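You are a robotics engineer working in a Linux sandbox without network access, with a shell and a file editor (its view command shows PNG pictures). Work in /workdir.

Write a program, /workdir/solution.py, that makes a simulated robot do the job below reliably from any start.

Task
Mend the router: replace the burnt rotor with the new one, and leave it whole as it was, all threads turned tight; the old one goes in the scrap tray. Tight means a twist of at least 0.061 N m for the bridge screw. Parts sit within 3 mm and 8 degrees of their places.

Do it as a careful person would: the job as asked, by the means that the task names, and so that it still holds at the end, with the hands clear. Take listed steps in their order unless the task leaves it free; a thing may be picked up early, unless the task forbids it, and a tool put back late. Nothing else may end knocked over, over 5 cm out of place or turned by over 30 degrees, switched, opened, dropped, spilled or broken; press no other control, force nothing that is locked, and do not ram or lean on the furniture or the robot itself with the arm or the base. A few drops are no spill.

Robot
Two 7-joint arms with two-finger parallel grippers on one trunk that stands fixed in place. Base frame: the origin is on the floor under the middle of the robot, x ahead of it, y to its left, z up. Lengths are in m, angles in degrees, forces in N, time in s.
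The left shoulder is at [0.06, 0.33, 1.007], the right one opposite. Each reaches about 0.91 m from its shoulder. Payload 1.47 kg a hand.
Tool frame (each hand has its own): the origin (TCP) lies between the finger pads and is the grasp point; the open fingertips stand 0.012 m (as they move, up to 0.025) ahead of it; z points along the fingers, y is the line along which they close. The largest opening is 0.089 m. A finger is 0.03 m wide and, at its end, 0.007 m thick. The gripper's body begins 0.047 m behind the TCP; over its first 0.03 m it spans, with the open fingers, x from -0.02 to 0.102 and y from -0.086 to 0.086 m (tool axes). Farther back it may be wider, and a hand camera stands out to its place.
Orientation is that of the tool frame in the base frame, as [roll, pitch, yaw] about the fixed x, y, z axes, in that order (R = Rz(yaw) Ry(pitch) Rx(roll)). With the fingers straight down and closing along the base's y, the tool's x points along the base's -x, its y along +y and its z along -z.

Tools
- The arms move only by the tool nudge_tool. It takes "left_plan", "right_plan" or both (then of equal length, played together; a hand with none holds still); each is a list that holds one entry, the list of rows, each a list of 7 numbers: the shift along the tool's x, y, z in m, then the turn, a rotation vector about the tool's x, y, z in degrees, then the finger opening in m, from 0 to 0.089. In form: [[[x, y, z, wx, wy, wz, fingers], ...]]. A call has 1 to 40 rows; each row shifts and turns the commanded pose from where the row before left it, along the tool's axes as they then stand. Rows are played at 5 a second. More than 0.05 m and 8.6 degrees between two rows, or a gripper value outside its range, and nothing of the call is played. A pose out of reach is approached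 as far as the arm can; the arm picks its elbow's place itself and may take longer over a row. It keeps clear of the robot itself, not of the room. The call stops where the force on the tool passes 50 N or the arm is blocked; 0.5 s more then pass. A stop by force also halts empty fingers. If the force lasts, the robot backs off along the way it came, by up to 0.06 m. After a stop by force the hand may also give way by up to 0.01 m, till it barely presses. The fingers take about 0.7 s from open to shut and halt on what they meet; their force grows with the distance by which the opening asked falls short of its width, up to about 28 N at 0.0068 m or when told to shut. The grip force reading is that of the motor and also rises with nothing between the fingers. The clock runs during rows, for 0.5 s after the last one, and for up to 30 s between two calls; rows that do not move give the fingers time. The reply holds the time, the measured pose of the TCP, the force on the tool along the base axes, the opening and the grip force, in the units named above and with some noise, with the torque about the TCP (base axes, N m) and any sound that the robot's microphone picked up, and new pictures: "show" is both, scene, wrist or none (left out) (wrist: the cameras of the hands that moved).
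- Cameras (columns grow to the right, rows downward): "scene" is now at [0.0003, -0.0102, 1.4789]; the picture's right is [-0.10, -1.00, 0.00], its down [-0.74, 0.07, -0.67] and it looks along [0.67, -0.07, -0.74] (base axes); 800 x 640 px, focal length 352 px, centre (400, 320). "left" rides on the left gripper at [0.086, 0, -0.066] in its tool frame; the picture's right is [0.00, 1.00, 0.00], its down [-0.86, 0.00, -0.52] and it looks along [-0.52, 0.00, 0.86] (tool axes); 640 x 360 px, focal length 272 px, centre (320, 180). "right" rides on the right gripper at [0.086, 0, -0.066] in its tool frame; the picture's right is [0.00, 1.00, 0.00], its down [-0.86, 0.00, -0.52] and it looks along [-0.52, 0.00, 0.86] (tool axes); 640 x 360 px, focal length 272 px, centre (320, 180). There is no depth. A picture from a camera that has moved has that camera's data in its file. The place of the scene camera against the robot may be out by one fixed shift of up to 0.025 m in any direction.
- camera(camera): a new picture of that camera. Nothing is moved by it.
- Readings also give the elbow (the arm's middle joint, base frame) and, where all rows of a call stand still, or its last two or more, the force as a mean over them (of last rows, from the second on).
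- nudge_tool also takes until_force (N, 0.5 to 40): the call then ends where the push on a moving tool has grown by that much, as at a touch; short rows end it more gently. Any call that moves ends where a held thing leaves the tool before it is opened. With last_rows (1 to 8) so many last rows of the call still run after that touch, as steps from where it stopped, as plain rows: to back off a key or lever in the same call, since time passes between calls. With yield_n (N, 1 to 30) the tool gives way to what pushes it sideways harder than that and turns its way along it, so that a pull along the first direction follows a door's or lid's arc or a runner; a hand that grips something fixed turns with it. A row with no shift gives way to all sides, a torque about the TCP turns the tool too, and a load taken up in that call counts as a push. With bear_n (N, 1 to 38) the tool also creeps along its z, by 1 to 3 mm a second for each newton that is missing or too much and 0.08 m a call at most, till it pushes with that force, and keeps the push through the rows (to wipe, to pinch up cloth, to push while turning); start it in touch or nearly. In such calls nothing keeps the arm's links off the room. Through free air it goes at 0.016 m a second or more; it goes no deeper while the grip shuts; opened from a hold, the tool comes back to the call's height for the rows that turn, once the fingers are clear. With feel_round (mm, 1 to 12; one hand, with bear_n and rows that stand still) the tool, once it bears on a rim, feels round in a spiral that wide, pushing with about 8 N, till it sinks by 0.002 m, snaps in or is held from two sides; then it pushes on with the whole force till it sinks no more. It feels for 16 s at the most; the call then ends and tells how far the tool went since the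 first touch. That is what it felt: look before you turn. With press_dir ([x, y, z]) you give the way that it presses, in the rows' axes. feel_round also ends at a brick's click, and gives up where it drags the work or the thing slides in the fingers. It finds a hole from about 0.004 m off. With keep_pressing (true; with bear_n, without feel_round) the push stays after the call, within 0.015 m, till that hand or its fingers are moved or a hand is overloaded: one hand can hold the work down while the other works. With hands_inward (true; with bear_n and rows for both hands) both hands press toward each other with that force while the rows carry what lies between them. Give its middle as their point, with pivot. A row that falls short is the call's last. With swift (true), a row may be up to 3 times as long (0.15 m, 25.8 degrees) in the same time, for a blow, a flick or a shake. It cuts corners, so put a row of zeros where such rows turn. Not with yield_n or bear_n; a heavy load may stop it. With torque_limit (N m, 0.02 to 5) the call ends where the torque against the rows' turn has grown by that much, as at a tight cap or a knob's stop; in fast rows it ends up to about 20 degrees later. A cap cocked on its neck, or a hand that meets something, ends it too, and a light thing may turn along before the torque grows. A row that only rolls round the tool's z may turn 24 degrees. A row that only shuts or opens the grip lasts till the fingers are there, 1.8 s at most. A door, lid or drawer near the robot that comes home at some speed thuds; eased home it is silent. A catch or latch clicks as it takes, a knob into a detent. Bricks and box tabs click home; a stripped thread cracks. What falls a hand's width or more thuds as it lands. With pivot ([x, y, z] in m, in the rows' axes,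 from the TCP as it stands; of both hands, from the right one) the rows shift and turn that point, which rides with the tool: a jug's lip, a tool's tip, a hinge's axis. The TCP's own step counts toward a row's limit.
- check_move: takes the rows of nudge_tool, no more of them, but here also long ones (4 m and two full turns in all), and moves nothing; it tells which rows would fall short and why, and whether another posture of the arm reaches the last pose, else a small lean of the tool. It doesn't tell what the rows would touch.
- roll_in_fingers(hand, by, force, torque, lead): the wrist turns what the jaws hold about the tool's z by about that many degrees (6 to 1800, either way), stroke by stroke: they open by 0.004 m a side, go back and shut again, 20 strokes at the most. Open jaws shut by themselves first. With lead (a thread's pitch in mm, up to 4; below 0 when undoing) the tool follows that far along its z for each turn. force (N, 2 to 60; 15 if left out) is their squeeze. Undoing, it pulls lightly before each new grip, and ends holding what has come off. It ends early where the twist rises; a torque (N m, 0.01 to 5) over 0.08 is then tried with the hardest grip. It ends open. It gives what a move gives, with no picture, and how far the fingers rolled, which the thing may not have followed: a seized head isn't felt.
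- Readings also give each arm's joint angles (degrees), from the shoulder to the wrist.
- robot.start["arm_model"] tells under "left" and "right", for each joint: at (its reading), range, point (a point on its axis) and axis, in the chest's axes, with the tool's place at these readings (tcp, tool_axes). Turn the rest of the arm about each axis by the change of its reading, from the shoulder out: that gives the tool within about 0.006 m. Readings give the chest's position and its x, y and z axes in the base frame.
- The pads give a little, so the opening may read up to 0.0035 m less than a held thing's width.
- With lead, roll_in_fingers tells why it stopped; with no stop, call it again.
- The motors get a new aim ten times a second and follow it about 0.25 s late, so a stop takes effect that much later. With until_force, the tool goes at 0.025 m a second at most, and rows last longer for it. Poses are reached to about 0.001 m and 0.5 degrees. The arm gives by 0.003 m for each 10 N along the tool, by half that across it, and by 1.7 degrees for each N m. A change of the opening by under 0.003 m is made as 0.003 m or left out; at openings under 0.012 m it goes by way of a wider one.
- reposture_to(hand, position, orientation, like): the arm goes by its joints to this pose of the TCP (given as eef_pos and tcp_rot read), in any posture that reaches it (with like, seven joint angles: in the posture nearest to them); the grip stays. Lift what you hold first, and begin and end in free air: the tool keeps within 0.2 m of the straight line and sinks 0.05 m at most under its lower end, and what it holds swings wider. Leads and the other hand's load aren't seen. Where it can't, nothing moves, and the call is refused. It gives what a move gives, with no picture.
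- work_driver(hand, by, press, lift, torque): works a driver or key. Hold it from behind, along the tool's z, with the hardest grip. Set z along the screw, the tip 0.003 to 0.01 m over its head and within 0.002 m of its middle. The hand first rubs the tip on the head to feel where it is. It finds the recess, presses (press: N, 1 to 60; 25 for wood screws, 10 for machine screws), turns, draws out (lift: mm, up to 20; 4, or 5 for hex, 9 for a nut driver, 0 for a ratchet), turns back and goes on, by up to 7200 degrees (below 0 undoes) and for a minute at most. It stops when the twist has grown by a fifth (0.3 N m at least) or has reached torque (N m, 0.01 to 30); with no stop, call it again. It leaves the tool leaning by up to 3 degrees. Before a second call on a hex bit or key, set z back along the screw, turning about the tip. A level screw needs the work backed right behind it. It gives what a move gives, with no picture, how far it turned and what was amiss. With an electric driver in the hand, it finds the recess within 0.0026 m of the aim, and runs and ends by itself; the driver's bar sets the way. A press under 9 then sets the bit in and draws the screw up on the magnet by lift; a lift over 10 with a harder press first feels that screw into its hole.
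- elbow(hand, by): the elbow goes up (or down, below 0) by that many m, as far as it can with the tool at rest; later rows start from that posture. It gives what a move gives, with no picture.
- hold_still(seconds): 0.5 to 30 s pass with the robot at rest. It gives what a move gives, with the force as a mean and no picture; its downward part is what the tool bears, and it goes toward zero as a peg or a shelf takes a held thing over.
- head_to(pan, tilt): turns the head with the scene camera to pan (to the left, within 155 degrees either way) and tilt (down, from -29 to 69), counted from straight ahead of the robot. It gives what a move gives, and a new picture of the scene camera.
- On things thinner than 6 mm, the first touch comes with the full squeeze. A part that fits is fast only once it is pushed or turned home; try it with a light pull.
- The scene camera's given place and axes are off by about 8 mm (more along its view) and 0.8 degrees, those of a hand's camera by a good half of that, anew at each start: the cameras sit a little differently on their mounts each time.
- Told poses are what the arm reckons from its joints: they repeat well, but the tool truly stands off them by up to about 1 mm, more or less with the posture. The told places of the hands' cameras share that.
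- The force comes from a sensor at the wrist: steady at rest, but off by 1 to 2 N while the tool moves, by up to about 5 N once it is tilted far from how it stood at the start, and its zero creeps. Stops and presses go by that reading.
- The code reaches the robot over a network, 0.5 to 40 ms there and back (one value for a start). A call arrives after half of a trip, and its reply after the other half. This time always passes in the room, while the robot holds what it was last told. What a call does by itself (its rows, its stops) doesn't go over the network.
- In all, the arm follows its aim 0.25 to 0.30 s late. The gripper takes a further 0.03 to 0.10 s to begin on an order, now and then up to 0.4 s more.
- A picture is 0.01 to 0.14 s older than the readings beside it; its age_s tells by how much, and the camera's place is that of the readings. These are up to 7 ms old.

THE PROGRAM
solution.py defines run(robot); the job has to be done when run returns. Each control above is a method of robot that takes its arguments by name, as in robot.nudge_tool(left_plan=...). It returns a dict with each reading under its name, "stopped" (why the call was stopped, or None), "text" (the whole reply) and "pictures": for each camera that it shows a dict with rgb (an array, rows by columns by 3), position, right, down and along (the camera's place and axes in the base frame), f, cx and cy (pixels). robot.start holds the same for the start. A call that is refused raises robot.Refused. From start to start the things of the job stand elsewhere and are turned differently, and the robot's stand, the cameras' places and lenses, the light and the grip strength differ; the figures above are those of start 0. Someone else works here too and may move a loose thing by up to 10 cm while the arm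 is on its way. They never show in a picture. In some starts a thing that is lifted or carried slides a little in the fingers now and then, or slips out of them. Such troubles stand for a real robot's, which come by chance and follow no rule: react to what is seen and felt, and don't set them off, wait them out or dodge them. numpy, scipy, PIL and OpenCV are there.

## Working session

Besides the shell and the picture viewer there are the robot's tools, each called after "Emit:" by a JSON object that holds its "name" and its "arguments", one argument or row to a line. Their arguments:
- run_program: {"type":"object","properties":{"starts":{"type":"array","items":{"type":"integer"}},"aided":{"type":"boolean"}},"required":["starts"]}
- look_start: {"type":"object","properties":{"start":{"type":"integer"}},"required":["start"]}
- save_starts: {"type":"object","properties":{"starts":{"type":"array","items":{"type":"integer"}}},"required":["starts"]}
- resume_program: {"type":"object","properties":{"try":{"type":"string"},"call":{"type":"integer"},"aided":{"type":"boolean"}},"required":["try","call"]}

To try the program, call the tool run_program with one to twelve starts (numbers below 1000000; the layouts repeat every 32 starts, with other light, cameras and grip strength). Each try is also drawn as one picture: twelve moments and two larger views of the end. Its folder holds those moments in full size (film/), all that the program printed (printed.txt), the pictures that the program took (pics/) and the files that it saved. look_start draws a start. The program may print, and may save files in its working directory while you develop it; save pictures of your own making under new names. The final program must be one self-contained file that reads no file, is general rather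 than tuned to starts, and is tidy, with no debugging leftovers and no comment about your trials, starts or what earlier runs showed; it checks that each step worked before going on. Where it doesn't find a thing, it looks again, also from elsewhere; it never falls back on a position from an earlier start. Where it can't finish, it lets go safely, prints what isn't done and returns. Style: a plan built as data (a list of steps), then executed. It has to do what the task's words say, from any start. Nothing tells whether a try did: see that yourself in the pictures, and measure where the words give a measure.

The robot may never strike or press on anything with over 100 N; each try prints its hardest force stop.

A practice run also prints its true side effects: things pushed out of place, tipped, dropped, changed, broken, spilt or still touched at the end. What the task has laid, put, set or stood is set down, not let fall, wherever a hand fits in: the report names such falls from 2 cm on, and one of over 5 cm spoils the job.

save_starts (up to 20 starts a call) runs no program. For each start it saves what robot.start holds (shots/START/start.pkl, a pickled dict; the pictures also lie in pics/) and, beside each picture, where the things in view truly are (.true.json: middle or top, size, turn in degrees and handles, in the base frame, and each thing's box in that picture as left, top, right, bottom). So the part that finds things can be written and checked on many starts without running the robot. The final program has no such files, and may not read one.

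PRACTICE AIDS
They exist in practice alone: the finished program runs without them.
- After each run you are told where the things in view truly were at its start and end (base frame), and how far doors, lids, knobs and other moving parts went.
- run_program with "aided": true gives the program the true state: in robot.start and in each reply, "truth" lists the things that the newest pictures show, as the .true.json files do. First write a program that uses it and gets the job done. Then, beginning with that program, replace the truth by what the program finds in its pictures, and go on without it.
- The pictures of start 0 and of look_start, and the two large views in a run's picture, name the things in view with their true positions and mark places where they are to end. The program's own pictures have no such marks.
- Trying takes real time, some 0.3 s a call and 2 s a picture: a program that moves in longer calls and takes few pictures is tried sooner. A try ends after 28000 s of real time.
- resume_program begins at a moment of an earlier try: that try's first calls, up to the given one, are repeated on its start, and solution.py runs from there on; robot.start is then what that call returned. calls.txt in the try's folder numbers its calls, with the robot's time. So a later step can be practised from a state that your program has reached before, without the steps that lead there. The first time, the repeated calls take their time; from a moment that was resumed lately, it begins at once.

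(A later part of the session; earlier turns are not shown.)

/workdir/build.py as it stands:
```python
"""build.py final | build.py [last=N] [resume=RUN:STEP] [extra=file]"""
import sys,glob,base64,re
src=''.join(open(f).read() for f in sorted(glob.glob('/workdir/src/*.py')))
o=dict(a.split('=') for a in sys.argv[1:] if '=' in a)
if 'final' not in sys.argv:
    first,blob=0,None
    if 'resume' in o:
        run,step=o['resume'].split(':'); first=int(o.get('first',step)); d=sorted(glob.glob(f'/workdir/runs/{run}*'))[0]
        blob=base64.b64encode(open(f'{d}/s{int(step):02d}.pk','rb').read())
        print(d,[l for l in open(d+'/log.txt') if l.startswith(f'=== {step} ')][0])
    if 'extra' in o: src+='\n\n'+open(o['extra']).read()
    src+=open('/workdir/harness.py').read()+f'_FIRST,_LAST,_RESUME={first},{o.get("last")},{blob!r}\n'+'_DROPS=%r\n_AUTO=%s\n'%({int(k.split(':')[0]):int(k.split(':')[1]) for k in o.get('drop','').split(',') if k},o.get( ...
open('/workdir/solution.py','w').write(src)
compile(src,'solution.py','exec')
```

```bash
cd /workdir && ls && wc -l src/*.py harness.py build.py && cat harness.py
```

```text
build.py
cal.py
core.py
d1.py
d2.py
dv.py
dv2.py
dv3.py
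ed.py
harness.py
lay.py
lg.py
lib.py
m12L.npy
m14L.npy
m17L.npy
m2L.npy
m7L.npy
m8R.npy
m9L.npy
mk.sh
mont.py
old
ov.py
pics
pm.py
runs
shots
sl.py
solution.py
src
start0
t.py
tw.py
v
vis.py
x1.py
x12L.npy
x14L.npy
x17L.npy
x2.py
x2L.npy
x3.py
x4.py
x5.py
x6.py
x7.py
x7L.npy
x8.py
x8R.npy
x9L.npy
  224 src/a_base.py
  212 src/b_vision.py
  200 src/c_hand.py
  729 src/d_job.py
  127 harness.py
   14 build.py
 1506 total


# ======================================================================= development harness
import sys, pickle as _pk, base64 as _b64, traceback as _tb, time as _time
np.set_printoptions(precision=4, suppress=True, linewidth=200)
class _D: calls=0; pics=0; step=0; truth={}; t=0; log=None; job=None
def _log(*a):
    print(*a, file=_D.log); _D.log.flush()
def _six(F): return '[%s | %s]' % (' '.join('%.2f'%v for v in F[:3,3]*1e3), ' '.join('%.2f'%v for v in Rotation.from_matrix(F[:3,:3]).as_rotvec(degrees=True)))
def _truth(reply):
    seen={}
    for t in reply.get('truth') or []:
        if 'centre' not in t: continue
        seen.setdefault(t['name'],[]).append((*t['centre'],t['yaw'],t['tilt']))
    for n,v in seen.items():
        if _D.truth.get(n)!=v and n!='leaflet': _log('        T',n,v)
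        _D.truth[n]=v
class _Robot:
    def __init__(s, robot): s._r=robot; s.start=robot.start; s.Refused=robot.Refused
    def __getattr__(s, name):
        f=getattr(s._r,name)
        def call(**kw):
            r=_D.reply=f(**kw); _D.calls+=1; _D.t=r.get('time_s',_D.t)
            side='left' if 'left_plan' in kw or kw.get('camera')=='left' or kw.get('hand')=='left' else 'right'
            if name=='nudge_tool':
                h=getattr(_D.job,side); g=lambda k:np.array(r[f'{side}_{k}']); rows=kw[side+'_plan'][0]
                who=[f.name for f in _tb.extract_stack()[:-1] if f.name not in('run','play','<genexpr>','call','_dev_run','<module>','wrapped')][-2:]
                tool=frame(g('eef_pos'), Rotation.from_euler('xyz', g('tcp_rot'), True).as_rotvec(True))
                _log('%4d %6.1f %-24s %s n%-2d'%(_D.calls,_D.t,'.'.join(who),side[0],len(rows)),g('eef_pos'),'y%.0f l%.0f'%tuple(h.goal[3:]),'e',np.round((g('eef_pos')-h.goal[:3])*1e3,1),
                     'F',g('force'),'T',g('torque'),'g',g('opening'),'J%s'%np.round(g('joint angles')).astype(int) if len(rows)>10 and who[-1]=='move' else '',r.get('heard',''),(r['stopped'] or '')[14:70])
            if name=='reposture_to': _log('%4d %6.1f reposture'%(_D.calls,_D.t),side[0],np.array(r[f'{side}_eef_pos']),'J',np.round(r[f'{side}_joint angles']).astype(int),'E',np.round(r[f'{side}_elbow'],2),r['stopped'] or '')
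            _truth(r); return r
        return call
_look=Hand.look
def _dev_look(self,*a,**k):
    p=_look(self,*a,**k); _D.pics+=1; name='p%02d_%03d.pkl'%(_D.step,_D.pics); p.name=name
    _pk.dump(dict(_D.reply['pictures'][self.side],tool=self.tool,mount=self.mount.copy(),screens=p.screens,truth=_D.reply.get('truth'),opening=self.read('opening'),held=self.held if self.load else None,load=self.load and self.load.name,close=self.close_mount.copy()),open(name,'wb'))
    _log('     picture',name); return p
Hand.look=_dev_look
_find=find
def find(thing,pictures,*a,**k):
    t0=_time.process_time(); r=_find(thing,pictures,*a,**k)
    _log('     find',thing.name,None if r is None else (_six(r),'support %.2f'%_support(thing.shape,r,pictures,2)),'%.1fs'%(_time.process_time()-t0)); return r
_lih=Job.look_in_hand
def _dev_lih(self,hand):
    before=hand.held.copy(); _D.fit=None; _lih(self,hand); g=frame(hand.load.grip*UP)
    if _D.fit is not None: _log('     HELD',hand.load.name,'change',_six(inverse(hand.tool@before@g)@_D.fit@g),'' if np.allclose(before,hand.held) else 'TAKEN')
_fit=fit
def fit(*a,**k):
    _D.fit=_fit(*a,**k); return _D.fit
_support=support
def support(*a,**k):
    r=_support(*a,**k); who=sys._getframe(1).f_code.co_name
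    if who in('release','locate','look_in_hand'): _log('     support',who,'%.2f'%r,_six(a[1]) if who=='locate' else '')
    return r
_gap=Job.head_gap
def _dev_gap(self,side):
    r=_gap(self,side); _log('     GAP %.2f'%(r*1e3)); return r
Job.head_gap=_dev_gap
_lift=Job.lift
_D.lifts={}
def _dev_lift(self,hand,height):
    name=hand.load.name; n=_D.lifts[name]=_D.lifts.get(name,0)+1
    _log('     GRASP',name,_six(hand.held),'mount',_six(inverse(hand.mount)@hand.close_mount))
    h=_DROPS.pop(_D.step,None)
    if h and h<0:
        _log('     INJECTED SLIDE'); print('injected slide',name,'step',_D.step,'h',h); load,hand.load=hand.load,None
        hand.fingers(hand.width+0.008); hand.move(raised(hand.goal,-h*MM),step=0.005); hand.fingers(SHUT); hand.load=load; h=None
    _lift(self,hand,height)
    if h:
        hand.move(hand.within_reach(raised(hand.goal,h*MM-height)),step=0.02)
        _log('     INJECTED DROP'); print('injected',name,'step',_D.step,'h',h)
        hand.play([hand.row(hand.goal,min(hand.read('opening')+0.012,WIDE)) for _ in range(4)]+[hand.row(hand.goal,SHUT) for _ in range(6)])
Job.lift=_dev_lift
Job.look_in_hand=_dev_lih
_missed=Search.missed
def _dev_missed(self,spot): _log('     MISSED',np.round(spot*1e3,2)); _missed(self,spot)
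Search.missed=_dev_missed
_twist=Job.twist
def _dev_twist(self):
    r=_twist(self); _log('     TWIST %.3f'%r); return r
Job.twist=_dev_twist
_THINGS={t.name:t for t in globals().values() if isinstance(t,Thing)}
class _P(_pk.Pickler):
    def persistent_id(s,o):
        if isinstance(o,Thing): return 'T'+o.name
        if isinstance(o,_Robot): return 'R'
        if isinstance(o,dict) and 'left_eef_pos' in o: return 'S'
def _save(job,name):
    def flat(o): return {k:v for k,v in o.__dict__.items()}
    st={k:v for k,v in job.__dict__.items() if k not in('left','right','overview')}
    st['_hands']={s:flat(getattr(job,s)) for s in('left','right')}
    st['_over']=[(cv2.imencode('.jpg',p.rgb,[1,92])[1].tobytes(),p.told,p.focal,p.middle,p.screens) for p in job.overview]
    st['_calls']=_D.calls
    _P(open(name,'wb')).dump(st)
def _restore(job,robot,blob):
    import io
    class U(_pk.Unpickler):
        def persistent_load(s,i): return robot if i=='R' else robot.start if i=='S' else _THINGS[i[1:]]
    st=U(io.BytesIO(_b64.b64decode(blob))).load()
    for s,d in st.pop('_hands').items(): getattr(job,s).__dict__.update(d)
    job.overview[:]=[Picture(dict(rgb=cv2.imdecode(np.frombuffer(b,np.uint8),1),position=T[:3,3],right=T[:3,0],down=T[:3,1],along=T[:3,2],f=f,cx=m[0]+.5,cy=m[1]+.5),job.left.mount,sc) for b,T,f,m,sc in st.pop('_over')]
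    _D.calls=st.pop('_calls'); job.__dict__.update(st)
def _wrap(number,name,step):
    def wrapped(job,*a):
        _D.step=number
        if not hasattr(_D,'done%d'%number): _save(job,'s%02d.pk'%number); setattr(_D,'done%d'%number,1)
        _log('=== %d %s (call %d, t %.0f)'%(number,name,_D.calls,_D.t))
        try: return step(job,*a)
        except Exception as e:
            _log('!!!',repr(e) if isinstance(e,Trouble) else _tb.format_exc()); print('! %d t%.0f'%(number,_D.t),str(e)[:70]); raise
    return wrapped
_run=run
_init=Job.__init__
def _dev_init(self,robot):
    _D.job=self; _init(self,robot)
    if _RESUME: _restore(self,robot,_RESUME)
Job.__init__=_dev_init
def run(robot):
    _D.log=open('log.txt','w'); _truth(robot.start)
    if _AUTO:
        rng=np.random.default_rng(int(robot.start['pictures']['scene']['rgb'][::7,::7].sum())+_AUTO[0])
        for st in rng.choice(_AUTO[2],_AUTO[1],replace=False): _DROPS[int(st)]=int(rng.uniform(*{1:(55,110),6:(30,80),7:(35,90),8:(80,140)}.get(st,(50,160))))
    PLAN[:]=[(name,_wrap(i,name,step),*a) for i,(name,step,*a) in enumerate(PLAN)][_FIRST:_LAST]
    try: _run(_Robot(robot))
    except Exception: print('CRASH',_tb.format_exc()[-400:])
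    print('end: t',_D.t,'calls',_D.calls,'pictures',_D.pics)
```

```bash
cd /workdir && cat src/a_base.py
```

```text
"""Mends the router: swaps its burnt rotor for the new one and builds it up again.

The left hand takes the router apart and puts it together; the right hand tightens the bridge
screws with the hex driver. Shapes are in millimetres, everything else in metres and degrees.
A frame is a 4 x 4 matrix; a hand's pose is [x, y, z, yaw, lean].
"""
from contextlib import suppress
from dataclasses import dataclass
from itertools import product

import cv2
import numpy as np
from scipy.ndimage import map_coordinates, maximum_filter
from scipy.spatial.transform import Rotation


class Trouble(Exception):
    """A step did not work out."""


class OutOfReach(Trouble):
    """An arm fell short of its goal."""


# ---------------------------------------------------------------- geometry

MM = 0.001
UP = np.array([0.0, 0.0, 1.0])
LEVEL = np.array([1.0, 1.0, 0.0])
SAME = np.eye(4)


def heading(yaw):
    return np.array([np.cos(np.radians(yaw)), np.sin(np.radians(yaw)), 0.0])


def bearing(vector):
    return np.degrees(np.arctan2(vector[1], vector[0]))


def nearest(angle, to, period=360):
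    return angle + period * round((to - angle) / period)


def frame(point=(0, 0, 0), turn=(0, 0, 0)):
    """The frame at a point, turned by a rotation vector."""
    matrix = np.eye(4)
    matrix[:3, :3] = cv2.Rodrigues(np.radians(np.array(turn, float)))[0]
    matrix[:3, 3] = point
    return matrix


def upright(point, yaw=0.0):
    return frame(point, yaw * UP)


def apply(matrix, points):
    return np.asarray(points, float) @ matrix[:3, :3].T + matrix[:3, 3]


def origin(matrix):
    return matrix[:3, 3].copy()


def yaw_of(matrix, near=160, period=360):
    return nearest(bearing(matrix[:3, 1]) - 90, near, period)


def toppled(matrix):
    return matrix[2, 2] < 0.7


def inverse(matrix):
    return np.linalg.inv(matrix)


def moved(place, change, about):
    """The place after a change that is given in a frame riding with it."""
    return place @ about @ change @ inverse(about)


def pose(point, yaw, lean=0.0):
    """Fingers down at lean 0; the camera sits behind the yaw's heading, a lean tips the fingers along it."""
    return np.array([*point, yaw, lean], float)


def raised(goal, height):
    return goal + np.r_[height * UP, 0, 0]


def tool_frame(goal):
    return upright(goal[:3], goal[3]) @ frame(turn=(0, 180 - goal[4], 0))


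def pose_with(local, point, yaw, lean=0.0):
    """The pose that brings a point of the tool frame to a point in the room."""
    return pose(point - apply(tool_frame(pose((0, 0, 0), yaw, lean)), local), yaw, lean)


# ---------------------------------------------------------------- the things

def box(half_x, half_y, bottom, top, x=0, y=0, corner=0.3):
    return corner, x, y, half_x, half_y, bottom, top


def cylinder(radius, bottom, top, x=0, y=0):
    return box(radius, radius, bottom, top, x, y, radius)


def lifted(shape, height):
    return [(*solid[:5], solid[5] + height, solid[6] + height) for solid in shape]


def circle(radius, count=8):
    return [radius * heading(360 * i / count)[:2] for i in range(count)]


def lying(along, height, tilt=90):
    """The frame of a toppled thing, with the point of its axis that is so far along at a height over the origin."""
    return frame(height * MM * UP, (tilt, 0, 0)) @ frame(-along * MM * UP)


BOTH = (-1, 1)
STANDING = (-70, 40)      # the hand's leans between which it can stand a thing on the bench


@dataclass(eq=False)
class Thing:
    """Its frame has the origin at its foot, and y along the line on which the fingers close on it."""
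    name: str
    shape: list
    marks: list          # (colour, weight, height, spots): what it looks like from afar
    radius: float
    contrast: float = 1.0          # how well its edges show
    period: int = 0      # turn after which it looks the same; 0 if it is round
    postures: tuple = (SAME,)      # its frame over the bench as it stands, and as it lies when it has toppled
    seat: float = 0.0    # height of its foot over the bench when it is in its place
    grip: float = 0.0    # height of the grip over its foot
    depth: float = 0.0   # how far ahead of the TCP the pads take it
    width: float = 0.0
    leans: tuple = (-10, 10)       # between which the hand can put it in
    pull: float = 10.0   # N that it may take to lift it
    entry: float = 0.0   # height over its seat from which on it can catch
    guided: float = 0.0  # height over its seat under which it is guided, and may be pushed
    home: float = 0.003  # height over its seat under which nothing else can stop it

    @property
    def height(self):
        return max(solid[6] for solid in self.shape) * MM

    def middle(self, place):
        return apply(place, self.height / 2 * UP)

    def grip_point(self, place):
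        return apply(place, self.grip * UP)

    def turned_like(self, place, former):
        """Of the frames in which it looks the same, the one that is turned least from a former one."""
        yaw = yaw_of(place, yaw_of(former), self.period) if self.period else yaw_of(former)
        return place if toppled(place) else place @ frame(turn=(yaw - yaw_of(place)) * UP)


SCREW_SPAN = 0.023
BASE = ([box(61.7, 50, 0, 7.2, corner=5), cylinder(41, 7.2, 30.3), cylinder(32.9, 30.3, 78)]
        + [cylinder(4.1, 7.7, 8.7, 52 * i, 40 * j) for i in BOTH for j in BOTH])
HOUSING = BASE + [box(8, 10, 7.2, 30.3, 0, -45), cylinder(29.1, 78, 83)] + [cylinder(5.1, 83, 112, 23 * i) for i in BOTH]
ROTOR_SHAPE = [cylinder(3.9, 0, 119), cylinder(12, 18, 29), cylinder(17.1, 29, 67), cylinder(13.7, 67, 69),
               cylinder(11.3, 83, 99.3)]
ROTOR = dict(radius=0.018, seat=0.010, grip=0.091, depth=0.017, width=0.0228, leans=STANDING, pull=8, entry=0.074,
             guided=0.06, home=0.007)

CAP = Thing('cap', [cylinder(32.9, 0.6, 51.5), cylinder(30, 51.5, 57.7), cylinder(20, 57.7, 73.6)],
            [('green', 1, 20, circle(24)), ('green', 1, 60, circle(14)), ('green', -1, 40, circle(70))],
            radius=0.034, postures=(SAME, lying(35, 33)), seat=0.078, grip=0.030, depth=0.010, width=0.066, pull=30,
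            entry=0.052, guided=0.02, home=0.015)
BRIDGE = Thing('bridge', [box(28.1, 9.2, 6, 13.3, corner=6), cylinder(11.9, 6, 22.4), cylinder(9.4, 22.4, 22.4),
                          cylinder(4.3, 22.4, 22.4)],
               [('grey', 1, 22, circle(8)), ('bench', -1, 13, [(x, y) for x in (-24, -16, 16, 24) for y in (-5, 5)]),
                ('bench', 1, 8, circle(48))],
               radius=0.028, period=180, postures=(SAME, lying(11, 11, 76)), seat=0.107, grip=0.014, depth=0.016,
               width=0.024, pull=18, entry=0.018)
RING = Thing('brush ring', [cylinder(28.9, 0, 9.5), cylinder(14.7, 9.5, 9.5)]
             + [box(5.9, 7.1, 9.5, 22.2, 0, 21 * i) for i in BOTH],
             [('grey', 1, 9, [(15 * i, 15 * j) for i in BOTH for j in BOTH]), ('brass', 1, 21, [(0, -21), (0, 21)]),
              ('bench', 0.5, 5, circle(50))],
             radius=0.03, period=180, seat=0.084, grip=0.016, depth=0.0145, width=0.056,
             entry=0.028, guided=0.0255, home=0.008)
NEW_ROTOR = Thing('new rotor', ROTOR_SHAPE,
                  [('copper', 1, 73, circle(5, 4)), ('copper', 1, 92, circle(5, 4)), ('copper', -1, 85, circle(40)),
                   ('copper', -0.5, 10, circle(20))], postures=(SAME, lying(82, 17)), **ROTOR)
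OLD_ROTOR = Thing('burnt rotor', ROTOR_SHAPE,
                  [('black', 1, height, circle(5, 4)) for height in (24, 46, 70, 92)]
                  + [('black', -1, height, circle(30)) for height in (5, 58, 111)],
                  contrast=0.7, postures=(SAME, lying(58, 19)), **ROTOR)
ROTORS = NEW_ROTOR, OLD_ROTOR
DRIVER = Thing('driver', [cylinder(2, 0, 46), cylinder(9.5, 46, 52), cylinder(12, 52, 101.5), cylinder(9.5, 101.5, 107.5)],
               [('yellow', 1, 60, circle(5, 4)), ('yellow', 1, 100, circle(5, 4)), ('yellow', -1, 80, circle(35))],
               radius=0.014, postures=(frame(0.014 * UP), lying(80, 12)), seat=0.014, grip=0.084, depth=0.008,
               width=0.025, leans=(-65, -15), entry=0.032, guided=0.04, home=0.015)
TRAY = Thing('scrap tray', [box(84, 44, 0, 28, corner=6)],
             [('red', 1, 16, [(x, y) for x in range(-72, 73, 24) for y in (-32, 0, 32)]),
              ('red', -1, 16, [(x, 62 * i) for x in (-60, 0, 60) for i in BOTH] + [(-102, 0), (102, 0)])],
             radius=0.095, period=180)
BODY = Thing('housing', HOUSING, [], radius=0.045)
RACK = Thing('rack', [box(12, 13, 14, 46), box(54, 15, 0, 14, 32)], [], radius=0.055)
ROUTER = Thing('router', BASE + lifted(CAP.shape, CAP.seat / MM),
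               [('green', 1, 115, circle(18)), ('blue', 1, 7, [(x * i, 36 * j) for x in (44, 54) for i in BOTH for j in BOTH]),
                ('blue', -0.5, 7, [(x, 62 * j) for x in (-45, 45) for j in BOTH]), ('green', -1, 115, circle(70))],
               radius=0.045, period=180)

# Middle and spread of log(red / green), log(blue / green) and log(green), counted from the bench's.
COLOURS = {
    'bench': ((0, 0, 0), (0.08, 0.07, 0.7)),
    'green': ((-0.03, -0.5, 0), (0.13, 0.2, 0.9)),
    'blue': ((-0.03, 0.32, -0.35), (0.13, 0.12, 0.7)),
    'red': ((1.1, 0.04, -0.75), (0.35, 0.17, 0.9)),
    'copper': ((0.65, -0.42, -0.4), (0.22, 0.2, 0.9)),
    'brass': ((0.48, -0.58, -0.1), (0.17, 0.2, 0.8)),
    'yellow': ((0.52, -1.2, -0.1), (0.25, 0.4, 0.9)),
    'grey': ((0.21, 0.1, 0.2), (0.09, 0.11, 0.7)),
    'black': ((0.25, 0.05, -1.3), (0.25, 0.25, 0.6)),
}
```

```bash
cd /workdir && cat src/b_vision.py src/c_hand.py
```

```text
# ---------------------------------------------------------------- seeing

def hidden(shape, points, eye, skin=0.2):
    """Which points the shape hides from the eye, all in the shape's frame."""
    rays = eye - points + 1e-9
    out = np.zeros(len(points), bool)
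    for corner, x, y, half_x, half_y, bottom, top in shape:
        if top > bottom:
            starts = points - (x, y, (bottom + top) / 2)
            half = np.array([half_x, half_y, (top - bottom) / 2]) - skin
            near, far = np.sort([(-half - starts) / rays, (half - starts) / rays], axis=0)
            near, far = np.maximum(near.max(1), 0), far.min(1)
            hit = near < far
            probes = starts[hit, :2] + np.linspace(near[hit], far[hit], 12)[..., None] * rays[hit, :2]
            beyond = np.maximum(np.abs(probes) - (half_x - corner, half_y - corner), 0)
            out[hit] |= np.linalg.norm(beyond, axis=2).min(0) < corner - skin
    return out


def outline(shape, eye, gap=1.5):
    """Points and tangents of the shape's edges that the eye sees, in the shape's frame."""
    angles = (np.arange(65) + 0.5) * np.pi / 32
    normals = np.c_[np.cos(angles), np.sin(angles)]
    lines = []
    for corner, x, y, half_x, half_y, bottom, top in shape:
        rim = (x, y) + np.sign(normals) * (half_x - corner, half_y - corner) + corner * normals
        front = ((eye[:2] - rim) * normals).sum(1) > 0
        sides = ((rim[1:] + rim[:-1]) / 2)[front[1:] != front[:-1]]
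        run = np.r_[0, np.linalg.norm(np.diff(rim, axis=0), axis=1).cumsum()]
        marks = np.linspace(0, run[-1], max(16, int(run[-1] / gap)))
        rim = np.c_[np.interp(marks, run, rim[:, 0]), np.interp(marks, run, rim[:, 1])]
        lines += [np.c_[rim, np.full(len(rim), z)] for z in {bottom, top}]
        lines += [np.linspace((*side, bottom), (*side, top), int((top - bottom) / gap) + 1) for side in sides]
    points = np.vstack([(line[1:] + line[:-1]) / 2 for line in lines])
    tangents = np.vstack([line[1:] - line[:-1] for line in lines])
    seen = ~hidden(shape, points, eye)
    return points[seen], tangents[seen]


def sample(image, pixels):
    """The image's channels at the pixels; NaN outside it."""
    spots = pixels.reshape(-1, 2)[:, ::-1].T
    channels = [map_coordinates(image[..., c], spots, order=1, cval=np.nan) for c in range(image.shape[2])]
    return np.stack(channels, -1).reshape(*pixels.shape[:-1], image.shape[2])


class Picture:
    """A hand camera's picture. The mount is the camera's true frame in its told one, shared by its pictures."""

    def __init__(self, shot, mount, screens):
        self.rgb, self.mount, self.screens = shot['rgb'], mount, screens
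        self.told = frame(shot['position'])
        self.told[:3, :3] = Rotation.from_matrix(np.array([shot['right'], shot['down'], shot['along']]).T).as_matrix()
        self.focal, self.middle = shot['f'], np.array([shot['cx'], shot['cy']]) - 0.5
        rgb = self.rgb.astype(np.float32)
        self.smooth = cv2.GaussianBlur(np.sqrt(rgb + 4), (0, 0), 0.7)
        dx, dy = (cv2.Sobel(cv2.GaussianBlur(self.smooth, (0, 0), 0.8), -1, *order) / 8 for order in ((1, 0), (0, 1)))
        xx, yy, xy = (dx * dx).sum(2), (dy * dy).sum(2), (dx * dy).sum(2)
        self.grain = np.dstack([xx - yy, 2 * xy]) / (xx + yy + 0.06)[..., None]
        red, green, blue = cv2.split(np.log(cv2.GaussianBlur(rgb, (0, 0), 0.8) + 6))
        tint = np.dstack([red - green, blue - green, green])
        bench = (tint[..., 0] < -0.1) & (np.abs(tint[..., 1] + 0.15) < 0.25)
        self.tint = tint - (np.median(tint[bench], 0) if bench.any() else (-0.2, -0.15, 5))

    @property
    def eye(self):
        return origin(self.told @ self.mount)

    def project(self, points, mount=None):
        local = apply(inverse(self.told @ (self.mount if mount is None else mount)), points)
        return local[:, :2] / np.maximum(local[:, 2:], MM) * self.focal + self.middle

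    def shows(self, points):
        """Which points lie in the picture and behind nothing that is known."""
        pixels = self.project(points)
        shown = ((pixels > 3) & (pixels < np.array(self.rgb.shape[1::-1]) - 4)).all(1)
        for shape, place in self.screens:
            local = inverse(place)
            shown[shown] = ~hidden(shape, apply(local, points[shown]) / MM, apply(local, self.eye) / MM)
        return shown

    def likeness(self, colour, points):
        """How well the points' pixels have the colour, from 0 to 1; NaN where they are not shown."""
        middle, spread = COLOURS[colour]
        off = (((sample(self.tint, self.project(points)) - middle) / spread) ** 2).sum(1)
        return np.where(self.shows(points), np.exp(-off ** 2 / 8), np.nan)

    def contour(self, shape, place):
        """The shape's visible edge points (m, in its frame), with their pixels and normals."""
        points, tangents = outline(shape, apply(inverse(place), self.eye) / MM)
        shown = self.shows(apply(place, points * MM))
        points, tangents = points[shown] * MM, tangents[shown] * MM
        pixels = self.project(apply(place, points))
        along = self.project(apply(place, points + 0.1 * tangents)) - pixels
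        return points, pixels, along[:, ::-1] * (1, -1) / (np.linalg.norm(along, axis=1, keepdims=True) + 1e-9)

    def best_shift(self, pixels, normals, reach):
        """The shift of a contour that lays it best on the picture's edges, and the support that it has there."""
        shifts = np.array(list(product(range(-reach, reach + 1), repeat=2)))
        stride = len(pixels) // 400 + 1
        spots = np.round(pixels[::stride]).astype(int) + shifts[:, None]
        spots = np.clip(spots, 0, np.array(self.rgb.shape[1::-1]) - 1)
        nx, ny = normals[::stride].T
        support = np.einsum('spc,pc->s', self.grain[spots[..., 1], spots[..., 0]], np.c_[nx * nx - ny * ny, 2 * nx * ny])
        return shifts[support.argmax()], support.max() * stride

    def nearest_edges(self, pixels, normals, reach):
        """For each contour pixel the edge next to it along its normal, and a weight for that edge's strength."""
        steps = np.arange(-reach - 1, reach + 1.1, 0.5)
        profile = sample(self.smooth, pixels[:, None] + steps[:, None] * normals[:, None])
        slope = np.nan_to_num(np.linalg.norm(profile[:, 2:] - profile[:, :-2], axis=2))
        steps, before, top, after = steps[2:-2], slope[:, :-2], slope[:, 1:-1], slope[:, 2:]
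        peaks = np.where((top > before) & (top >= after), top, 0)
        best = np.arange(len(peaks)), (np.sqrt(peaks) * np.exp(-(steps / reach) ** 2)).argmax(1)
        offset = steps[best[1]] + 0.25 * (after - before)[best] / np.maximum((2 * top - before - after)[best], 1e-6)
        return pixels + np.clip(offset, -reach, reach)[:, None] * normals, np.clip(peaks[best] / 0.6 - 0.3, 0, 1)


def support(shape, place, pictures, reach=0):
    """The share of the shape's visible contour that lies on edges of the pictures."""
    contours = [(picture, *picture.contour(shape, place)[1:]) for picture in pictures]
    found = sum(picture.best_shift(pixels, normals, reach)[1] for picture, pixels, normals in contours)
    return found / (sum(len(pixels) for _, pixels, _ in contours) + 30)


def fit(shape, place, pictures, slack, reach=8, about=SAME, mount_slack=(0,) * 6):
    """Lays a shape's contour on the pictures' edges and returns its frame.

    slack is how far it may be off along (mm) and round (degrees) the axes of the frame about, which rides with it.
    With mount_slack the camera's mount is put right, too.
    """
    slack = np.r_[slack, mount_slack]
    mount, first_mount = pictures[0].mount, pictures[0].mount.copy()
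    free = np.eye(12)[slack > 0] * slack

    def frames(change):
        x = change @ free
        return moved(place, frame(x[:3] * MM, x[3:6]), about), first_mount @ frame(x[6:9] * MM, x[9:])

    def misses(change):
        laid, mounted = frames(change)
        return np.concatenate([((picture.project(apply(laid, points), mounted) - edges) * normals).sum(1) * weights
                               for picture, points, normals, edges, weights in matches])

    change = np.zeros(len(free))
    for wide, narrow in ((reach, 4), (reach // 2, 3), (0, 3), (0, 2), (0, 2)):
        matches = []
        for picture in pictures:
            points, pixels, normals = picture.contour(shape, frames(change)[0])
            shift = picture.best_shift(pixels, normals, wide)[0]
            matches.append((picture, points, normals, *picture.nearest_edges(pixels + shift, normals, narrow)))
        miss = misses(change)
        slopes = np.array([(misses(change + 1e-3 * unit) - miss) / 1e-3 for unit in np.eye(len(free))]).T
        step = np.zeros(len(free))
        for scale in (wide + narrow, narrow, *[narrow / 5] * 5):
            weighted = slopes.T * 0.5 / (1 + ((miss + slopes @ step) / scale) ** 2)
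            step = -np.linalg.solve(weighted @ slopes + np.eye(len(free)), weighted @ miss + change)
        change = change + step
        mount[:] = frames(change)[1]
    return frames(change)[0]


def best_of(shape, guesses, pictures, reach):
    return max(guesses, key=lambda place: support(shape, place, pictures, reach))


CELL = 0.004


def colour_map(colour, pictures, grid):
    """How well the pictures agree on a colour at each point of a grid."""
    seen = np.array([picture.likeness(colour, grid.reshape(-1, 3)) for picture in pictures])
    return (np.nansum(seen, 0) / (np.isfinite(seen).sum(0) + 0.3)).reshape(grid.shape[:2])


def bench_grid(middle, half):
    ticks = np.arange(-half, half, CELL)
    return np.stack(np.meshgrid(ticks, ticks, [0.0], indexing='ij'), -1)[:, :, 0] + middle


def find(thing, pictures, middle, half, posture=SAME, earlier=()):
    """The frame of a thing that rests within half of middle, by its colours and then its edges; or None.

    With earlier pictures, it is looked for only where these show bare bench or the tray.
    """
    grid, layers = bench_grid(middle, half + 0.1), {}
    yaws = np.arange(0, 360 if toppled(posture) else thing.period or 1, 7.5)
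    scores = np.zeros((len(yaws), *grid.shape[:2]))
    for colour, weight, height, spots in thing.marks:
        for point in apply(posture, [(x * MM, y * MM, height * MM) for x, y in spots]):
            layer = colour, round(point[2], 3)
            if layer not in layers:
                layers[layer] = colour_map(colour, pictures, grid + point * UP)
            for score, yaw in zip(scores, yaws):
                cells = np.round(apply(upright((0, 0, 0), yaw), point)[:2] / CELL).astype(int)
                score += weight / len(spots) * np.roll(layers[layer], -cells, (0, 1))
    best = scores.max(0) / sum(max(mark[1], 0) for mark in thing.marks)
    best[np.abs(grid - middle).max(2) > half] = 0
    if earlier:
        best[colour_map('bench', earlier, grid) + colour_map('red', earlier, grid) < 0.25] = 0
    peaks = np.argwhere((best == maximum_filter(best, 9)) & (best > max(0.25, 0.6 * best.max())))
    found = []
    for i, j in sorted(peaks, key=lambda cell: -best[tuple(cell)])[:4]:
        likely = yaws[scores[:, i, j] > 0.6 * scores[:, i, j].max()]
        guess = best_of(thing.shape, [upright(grid[i, j], yaw) @ posture for yaw in likely], pictures, 8)
        place = fit(thing.shape, guess, pictures, (10, 10, 0, 0, 0, 10), about=inverse(posture))
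        edges = support(thing.shape, place, pictures, 4)
        if edges > 0.2 * thing.contrast and any(picture.shows(thing.middle(place)[None]) for picture in pictures):
            found.append((best[i, j] * edges, place))
    return max(found, key=lambda entry: entry[0])[1] if found else None


# ---------------------------------------------------------------- moving

WIDE, SHUT = 0.089, 0.0
FINGER = 0.025       # from the TCP to the tips of shut fingers
READY = pose((0.38, 0.15, 1.08), 0), (50, -22, -15, 119, -6, 83, -143)      # for the left hand, with its arm's joints
REST = pose((0.26, 0.44, 1.1), 90), (0, -40, -25, 135, -18, 87, -135)


def finger_shape(opening):
    return [box(17, 14, -60, 27, 0, i * (opening / MM / 2 + 13)) for i in BOTH]


def hand_balls(opening):
    """Balls (x, y, z, radius; mm, tool frame) that cover the fingers, the gripper, its camera and the wrist."""
    half = opening / MM / 2
    return np.array([(x, i * (half + out), z, 9) for i in BOTH for x in (-7, 7) for z, out in ((17, 2), (0, 4))]
                    + [(0, i * (half + 14), -24, 18) for i in BOTH] + [(0, y, -56, 22) for y in range(-64, 65, 32)]
                    + [(x, 0, -68, 25) for x in (45, 80)] + [(0, 0, z, 55) for z in range(-260, -120, 40)])


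def distance(shape, points):
    """How far the points are from a shape, in its frame."""
    gaps = []
    for corner, x, y, half_x, half_y, bottom, top in shape:
        beyond = np.maximum(np.abs(points[:, :2] - (x, y)) - (half_x - corner, half_y - corner), 0)
        aside = np.maximum(np.linalg.norm(beyond, axis=1) - corner, 0)
        gaps.append(np.hypot(aside, points[:, 2] - np.clip(points[:, 2], bottom, top)))
    return np.min(gaps, 0)


def pads_frame(thing, held):
    """In the tool's frame: midway between the pads, with z along the held thing and y along the closing line."""
    foot, axis = origin(held), held[:3, 2]
    middle = foot + axis * (axis @ (thing.depth * UP - foot))
    return frame(middle * (1, 0, 1), (0, np.degrees(np.arctan2(axis[0], axis[2])), 0))


class Hand:
    """One arm. Rows count from the pose last commanded, so it keeps that pose: as goal and as the frame aim."""

    def __init__(self, robot, side):
        self.robot, self.side, self.reply = robot, side, robot.start
        sign = 1 if side == 'left' else -1
        self.shoulder = np.array([0.06, 0.33 * sign, 1.007])
        self.middle_yaw = 160 * sign
        self.mirror = np.array([1, sign, 1, sign, 1])
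        self.mount = self.close_mount = np.eye(4)      # the camera's, for the bench and for the load
        self.load = self.held = None                   # the carried thing, and its frame in the tool's
        self.width = self.last_lean = 0.0              # the opening on the load, and the lean when it was last seen
        self.opening, self.heard = WIDE, ''
        self.goal = pose(self.position, self.middle_yaw + sign * self.read('joint angles')[6])
        self.resync()

    def read(self, name):
        return np.array(self.reply[f'{self.side}_{name}'], float)

    @property
    def position(self):
        return self.read('eef_pos')

    @property
    def tool(self):
        return frame(self.position, Rotation.from_euler('xyz', self.read('tcp_rot'), True).as_rotvec(True))

    @property
    def carried(self):
        return self.tool @ self.held

    @property
    def resting(self):
        return np.linalg.norm(self.position - (REST[0] * self.mirror)[:3]) < 0.02

    @property
    def gripping(self):
        return abs(self.read('opening') - self.width) < 0.004

    @property
    def hang(self):
        """How far the fingers or the load may reach down under the TCP."""
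        return max(0.04, np.linalg.norm(origin(self.held)) if self.load else 0)

    @property
    def upright_lean(self):
        """The lean at which the load stands upright."""
        across, _, along = self.held[:3, 2]
        return np.degrees(np.arctan2(-across, -along))

    def carry_pose(self, point, yaw):
        """The pose that stands the load upright on a point."""
        return pose_with(origin(self.held), point, nearest(yaw, self.middle_yaw), self.upright_lean)

    def offset(self, place):
        """Where the load's foot is in a frame."""
        return origin(inverse(place) @ self.carried)

    def resync(self):
        self.aim = self.tool
        yaw, fingers = yaw_of(self.aim, self.goal[3]), self.aim[:3, 2]
        self.goal = pose(self.position, yaw, np.degrees(np.arctan2(fingers @ heading(yaw), -fingers[2])))

    def spare_reach(self, goal):
        """How much farther the arm could stretch at this pose."""
        x, y, z = apply(inverse(tool_frame(goal)), self.shoulder)
        return 0.645 - np.hypot(np.hypot(x, y) - 0.076, z + 0.247)

    def ease(self, goals):
        """Zero for poses well within the arm's reach and the wrist's turn and bend, and less the more they strain it."""
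        spares = [(self.spare_reach(goal), (172 - abs(goal[3] - self.middle_yaw)) * MM,
                   0.1 * (0.65 - tool_frame(goal)[:3, 2] @ heading(bearing(self.shoulder - goal[:3])))) for goal in goals]
        return 3 * min(np.min(spares) - 0.01, 0)

    def within_reach(self, goal, spare=0.0):
        """The pose, drawn in toward the shoulder as far as the reach asks for."""
        inward = np.r_[heading(bearing(self.shoulder - goal[:3])), 0, 0]
        poses = (goal + way * inward for way in np.arange(0, 0.4, MM))
        return next((near for near in poses if self.spare_reach(near) >= spare), goal)

    def row(self, goal, opening=None):
        self.goal = goal
        self.opening = self.opening if opening is None else opening
        step = inverse(self.aim) @ tool_frame(goal)
        shift, turn = origin(step).round(4), Rotation.from_matrix(step[:3, :3]).as_rotvec(True).round(2)
        self.aim = self.aim @ frame(shift, turn)
        return [*shift.tolist(), *turn.tolist(), float(self.opening)]

    def rows(self, goal, step):
        """Rows along the straight way to the goal, drawn in where it leaves the reach."""
        way = goal - self.goal
        count = int(np.linalg.norm(way[:3]) / step + np.linalg.norm(way[3:]) / 8.3 - 1e-6) + 1
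        spare = min(self.spare_reach(self.goal), self.spare_reach(goal), 0.01) - MM
        return [self.row(self.within_reach(between, spare)) for between in np.linspace(self.goal, goal, count + 1)[1:]]

    def call(self, control, **arguments):
        """Moves the arm by one of the robot's controls, and tells whether a touch that was asked for ended that."""
        try:
            self.reply = control(**arguments)
            stop = self.reply['stopped']
        except self.robot.Refused as refusal:
            stop = f'refused: {refusal}'
        self.heard += str(self.reply.get('heard') or '')
        if stop and 'as much as was asked' not in stop:
            self.resync()
            raise Trouble(stop)
        if self.load and not self.gripping:
            raise Trouble(f'the {self.load.name} has slipped from the fingers')
        return bool(stop)

    def play(self, rows, **options):
        return any(self.call(self.robot.nudge_tool, **{f'{self.side}_plan': [rows[first:first + 40]]}, **options)
                   for first in range(0, len(rows), 40))

    def reposture(self, goal, joints):
        goal = goal * self.mirror
        angles = Rotation.from_matrix(tool_frame(goal)[:3, :3]).as_euler('xyz', True)
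        self.call(self.robot.reposture_to, hand=self.side, position=goal[:3].tolist(), orientation=angles.tolist(),
                  like=list(joints))
        self.goal = goal
        self.resync()

    def move(self, *goals, step=0.04, still=1):
        for _ in range(2):
            rows = [row for goal in goals for row in self.rows(goal, step)]
            self.play(rows + [self.row(self.goal) for _ in range(still)])
            if np.linalg.norm(apply(self.tool - self.aim, 0.1 * np.eye(4, 3)), axis=1).max() < 0.004:
                return
            self.resync()
            goals = goals[-1:]
        raise OutOfReach(f'the {self.side} hand fell short of its goal')

    def settle(self):
        """At rest in free air, the readings take out what error has crept into the aim."""
        self.aim[:3, 3] += 0.3 * (self.position - origin(self.aim))

    def rise_to(self, goal):
        """The pose straight over the present one that is at least as high as the goal."""
        return self.within_reach(raised(self.goal, max(goal[2] - self.goal[2], 0)))

    def feel(self, rise, force, step=MM):
        """Goes straight up or down till the force has grown by so much, and tells whether it has."""
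        touched = self.play(self.rows(raised(self.goal, rise), step), until_force=force)
        if touched:
            self.goal = raised(self.goal, self.position[2] - self.goal[2])
            self.aim[2, 3] = self.goal[2]
        return touched

    def fingers(self, opening):
        """Opens or shuts the fingers and returns the opening that they reach."""
        self.play([self.row(self.goal, opening) for _ in range(4)])
        return self.read('opening')

    def let_go(self, gap=0.018):
        self.load = None
        self.fingers(min(self.read('opening') + gap, WIDE))

    def look(self, screens=(), mount=None):
        shot = self.robot.camera(camera=self.side)['pictures'][self.side]
        fingers = finger_shape(self.read('opening')), self.tool
        return Picture(shot, self.mount if mount is None else mount, [fingers, *screens])
```

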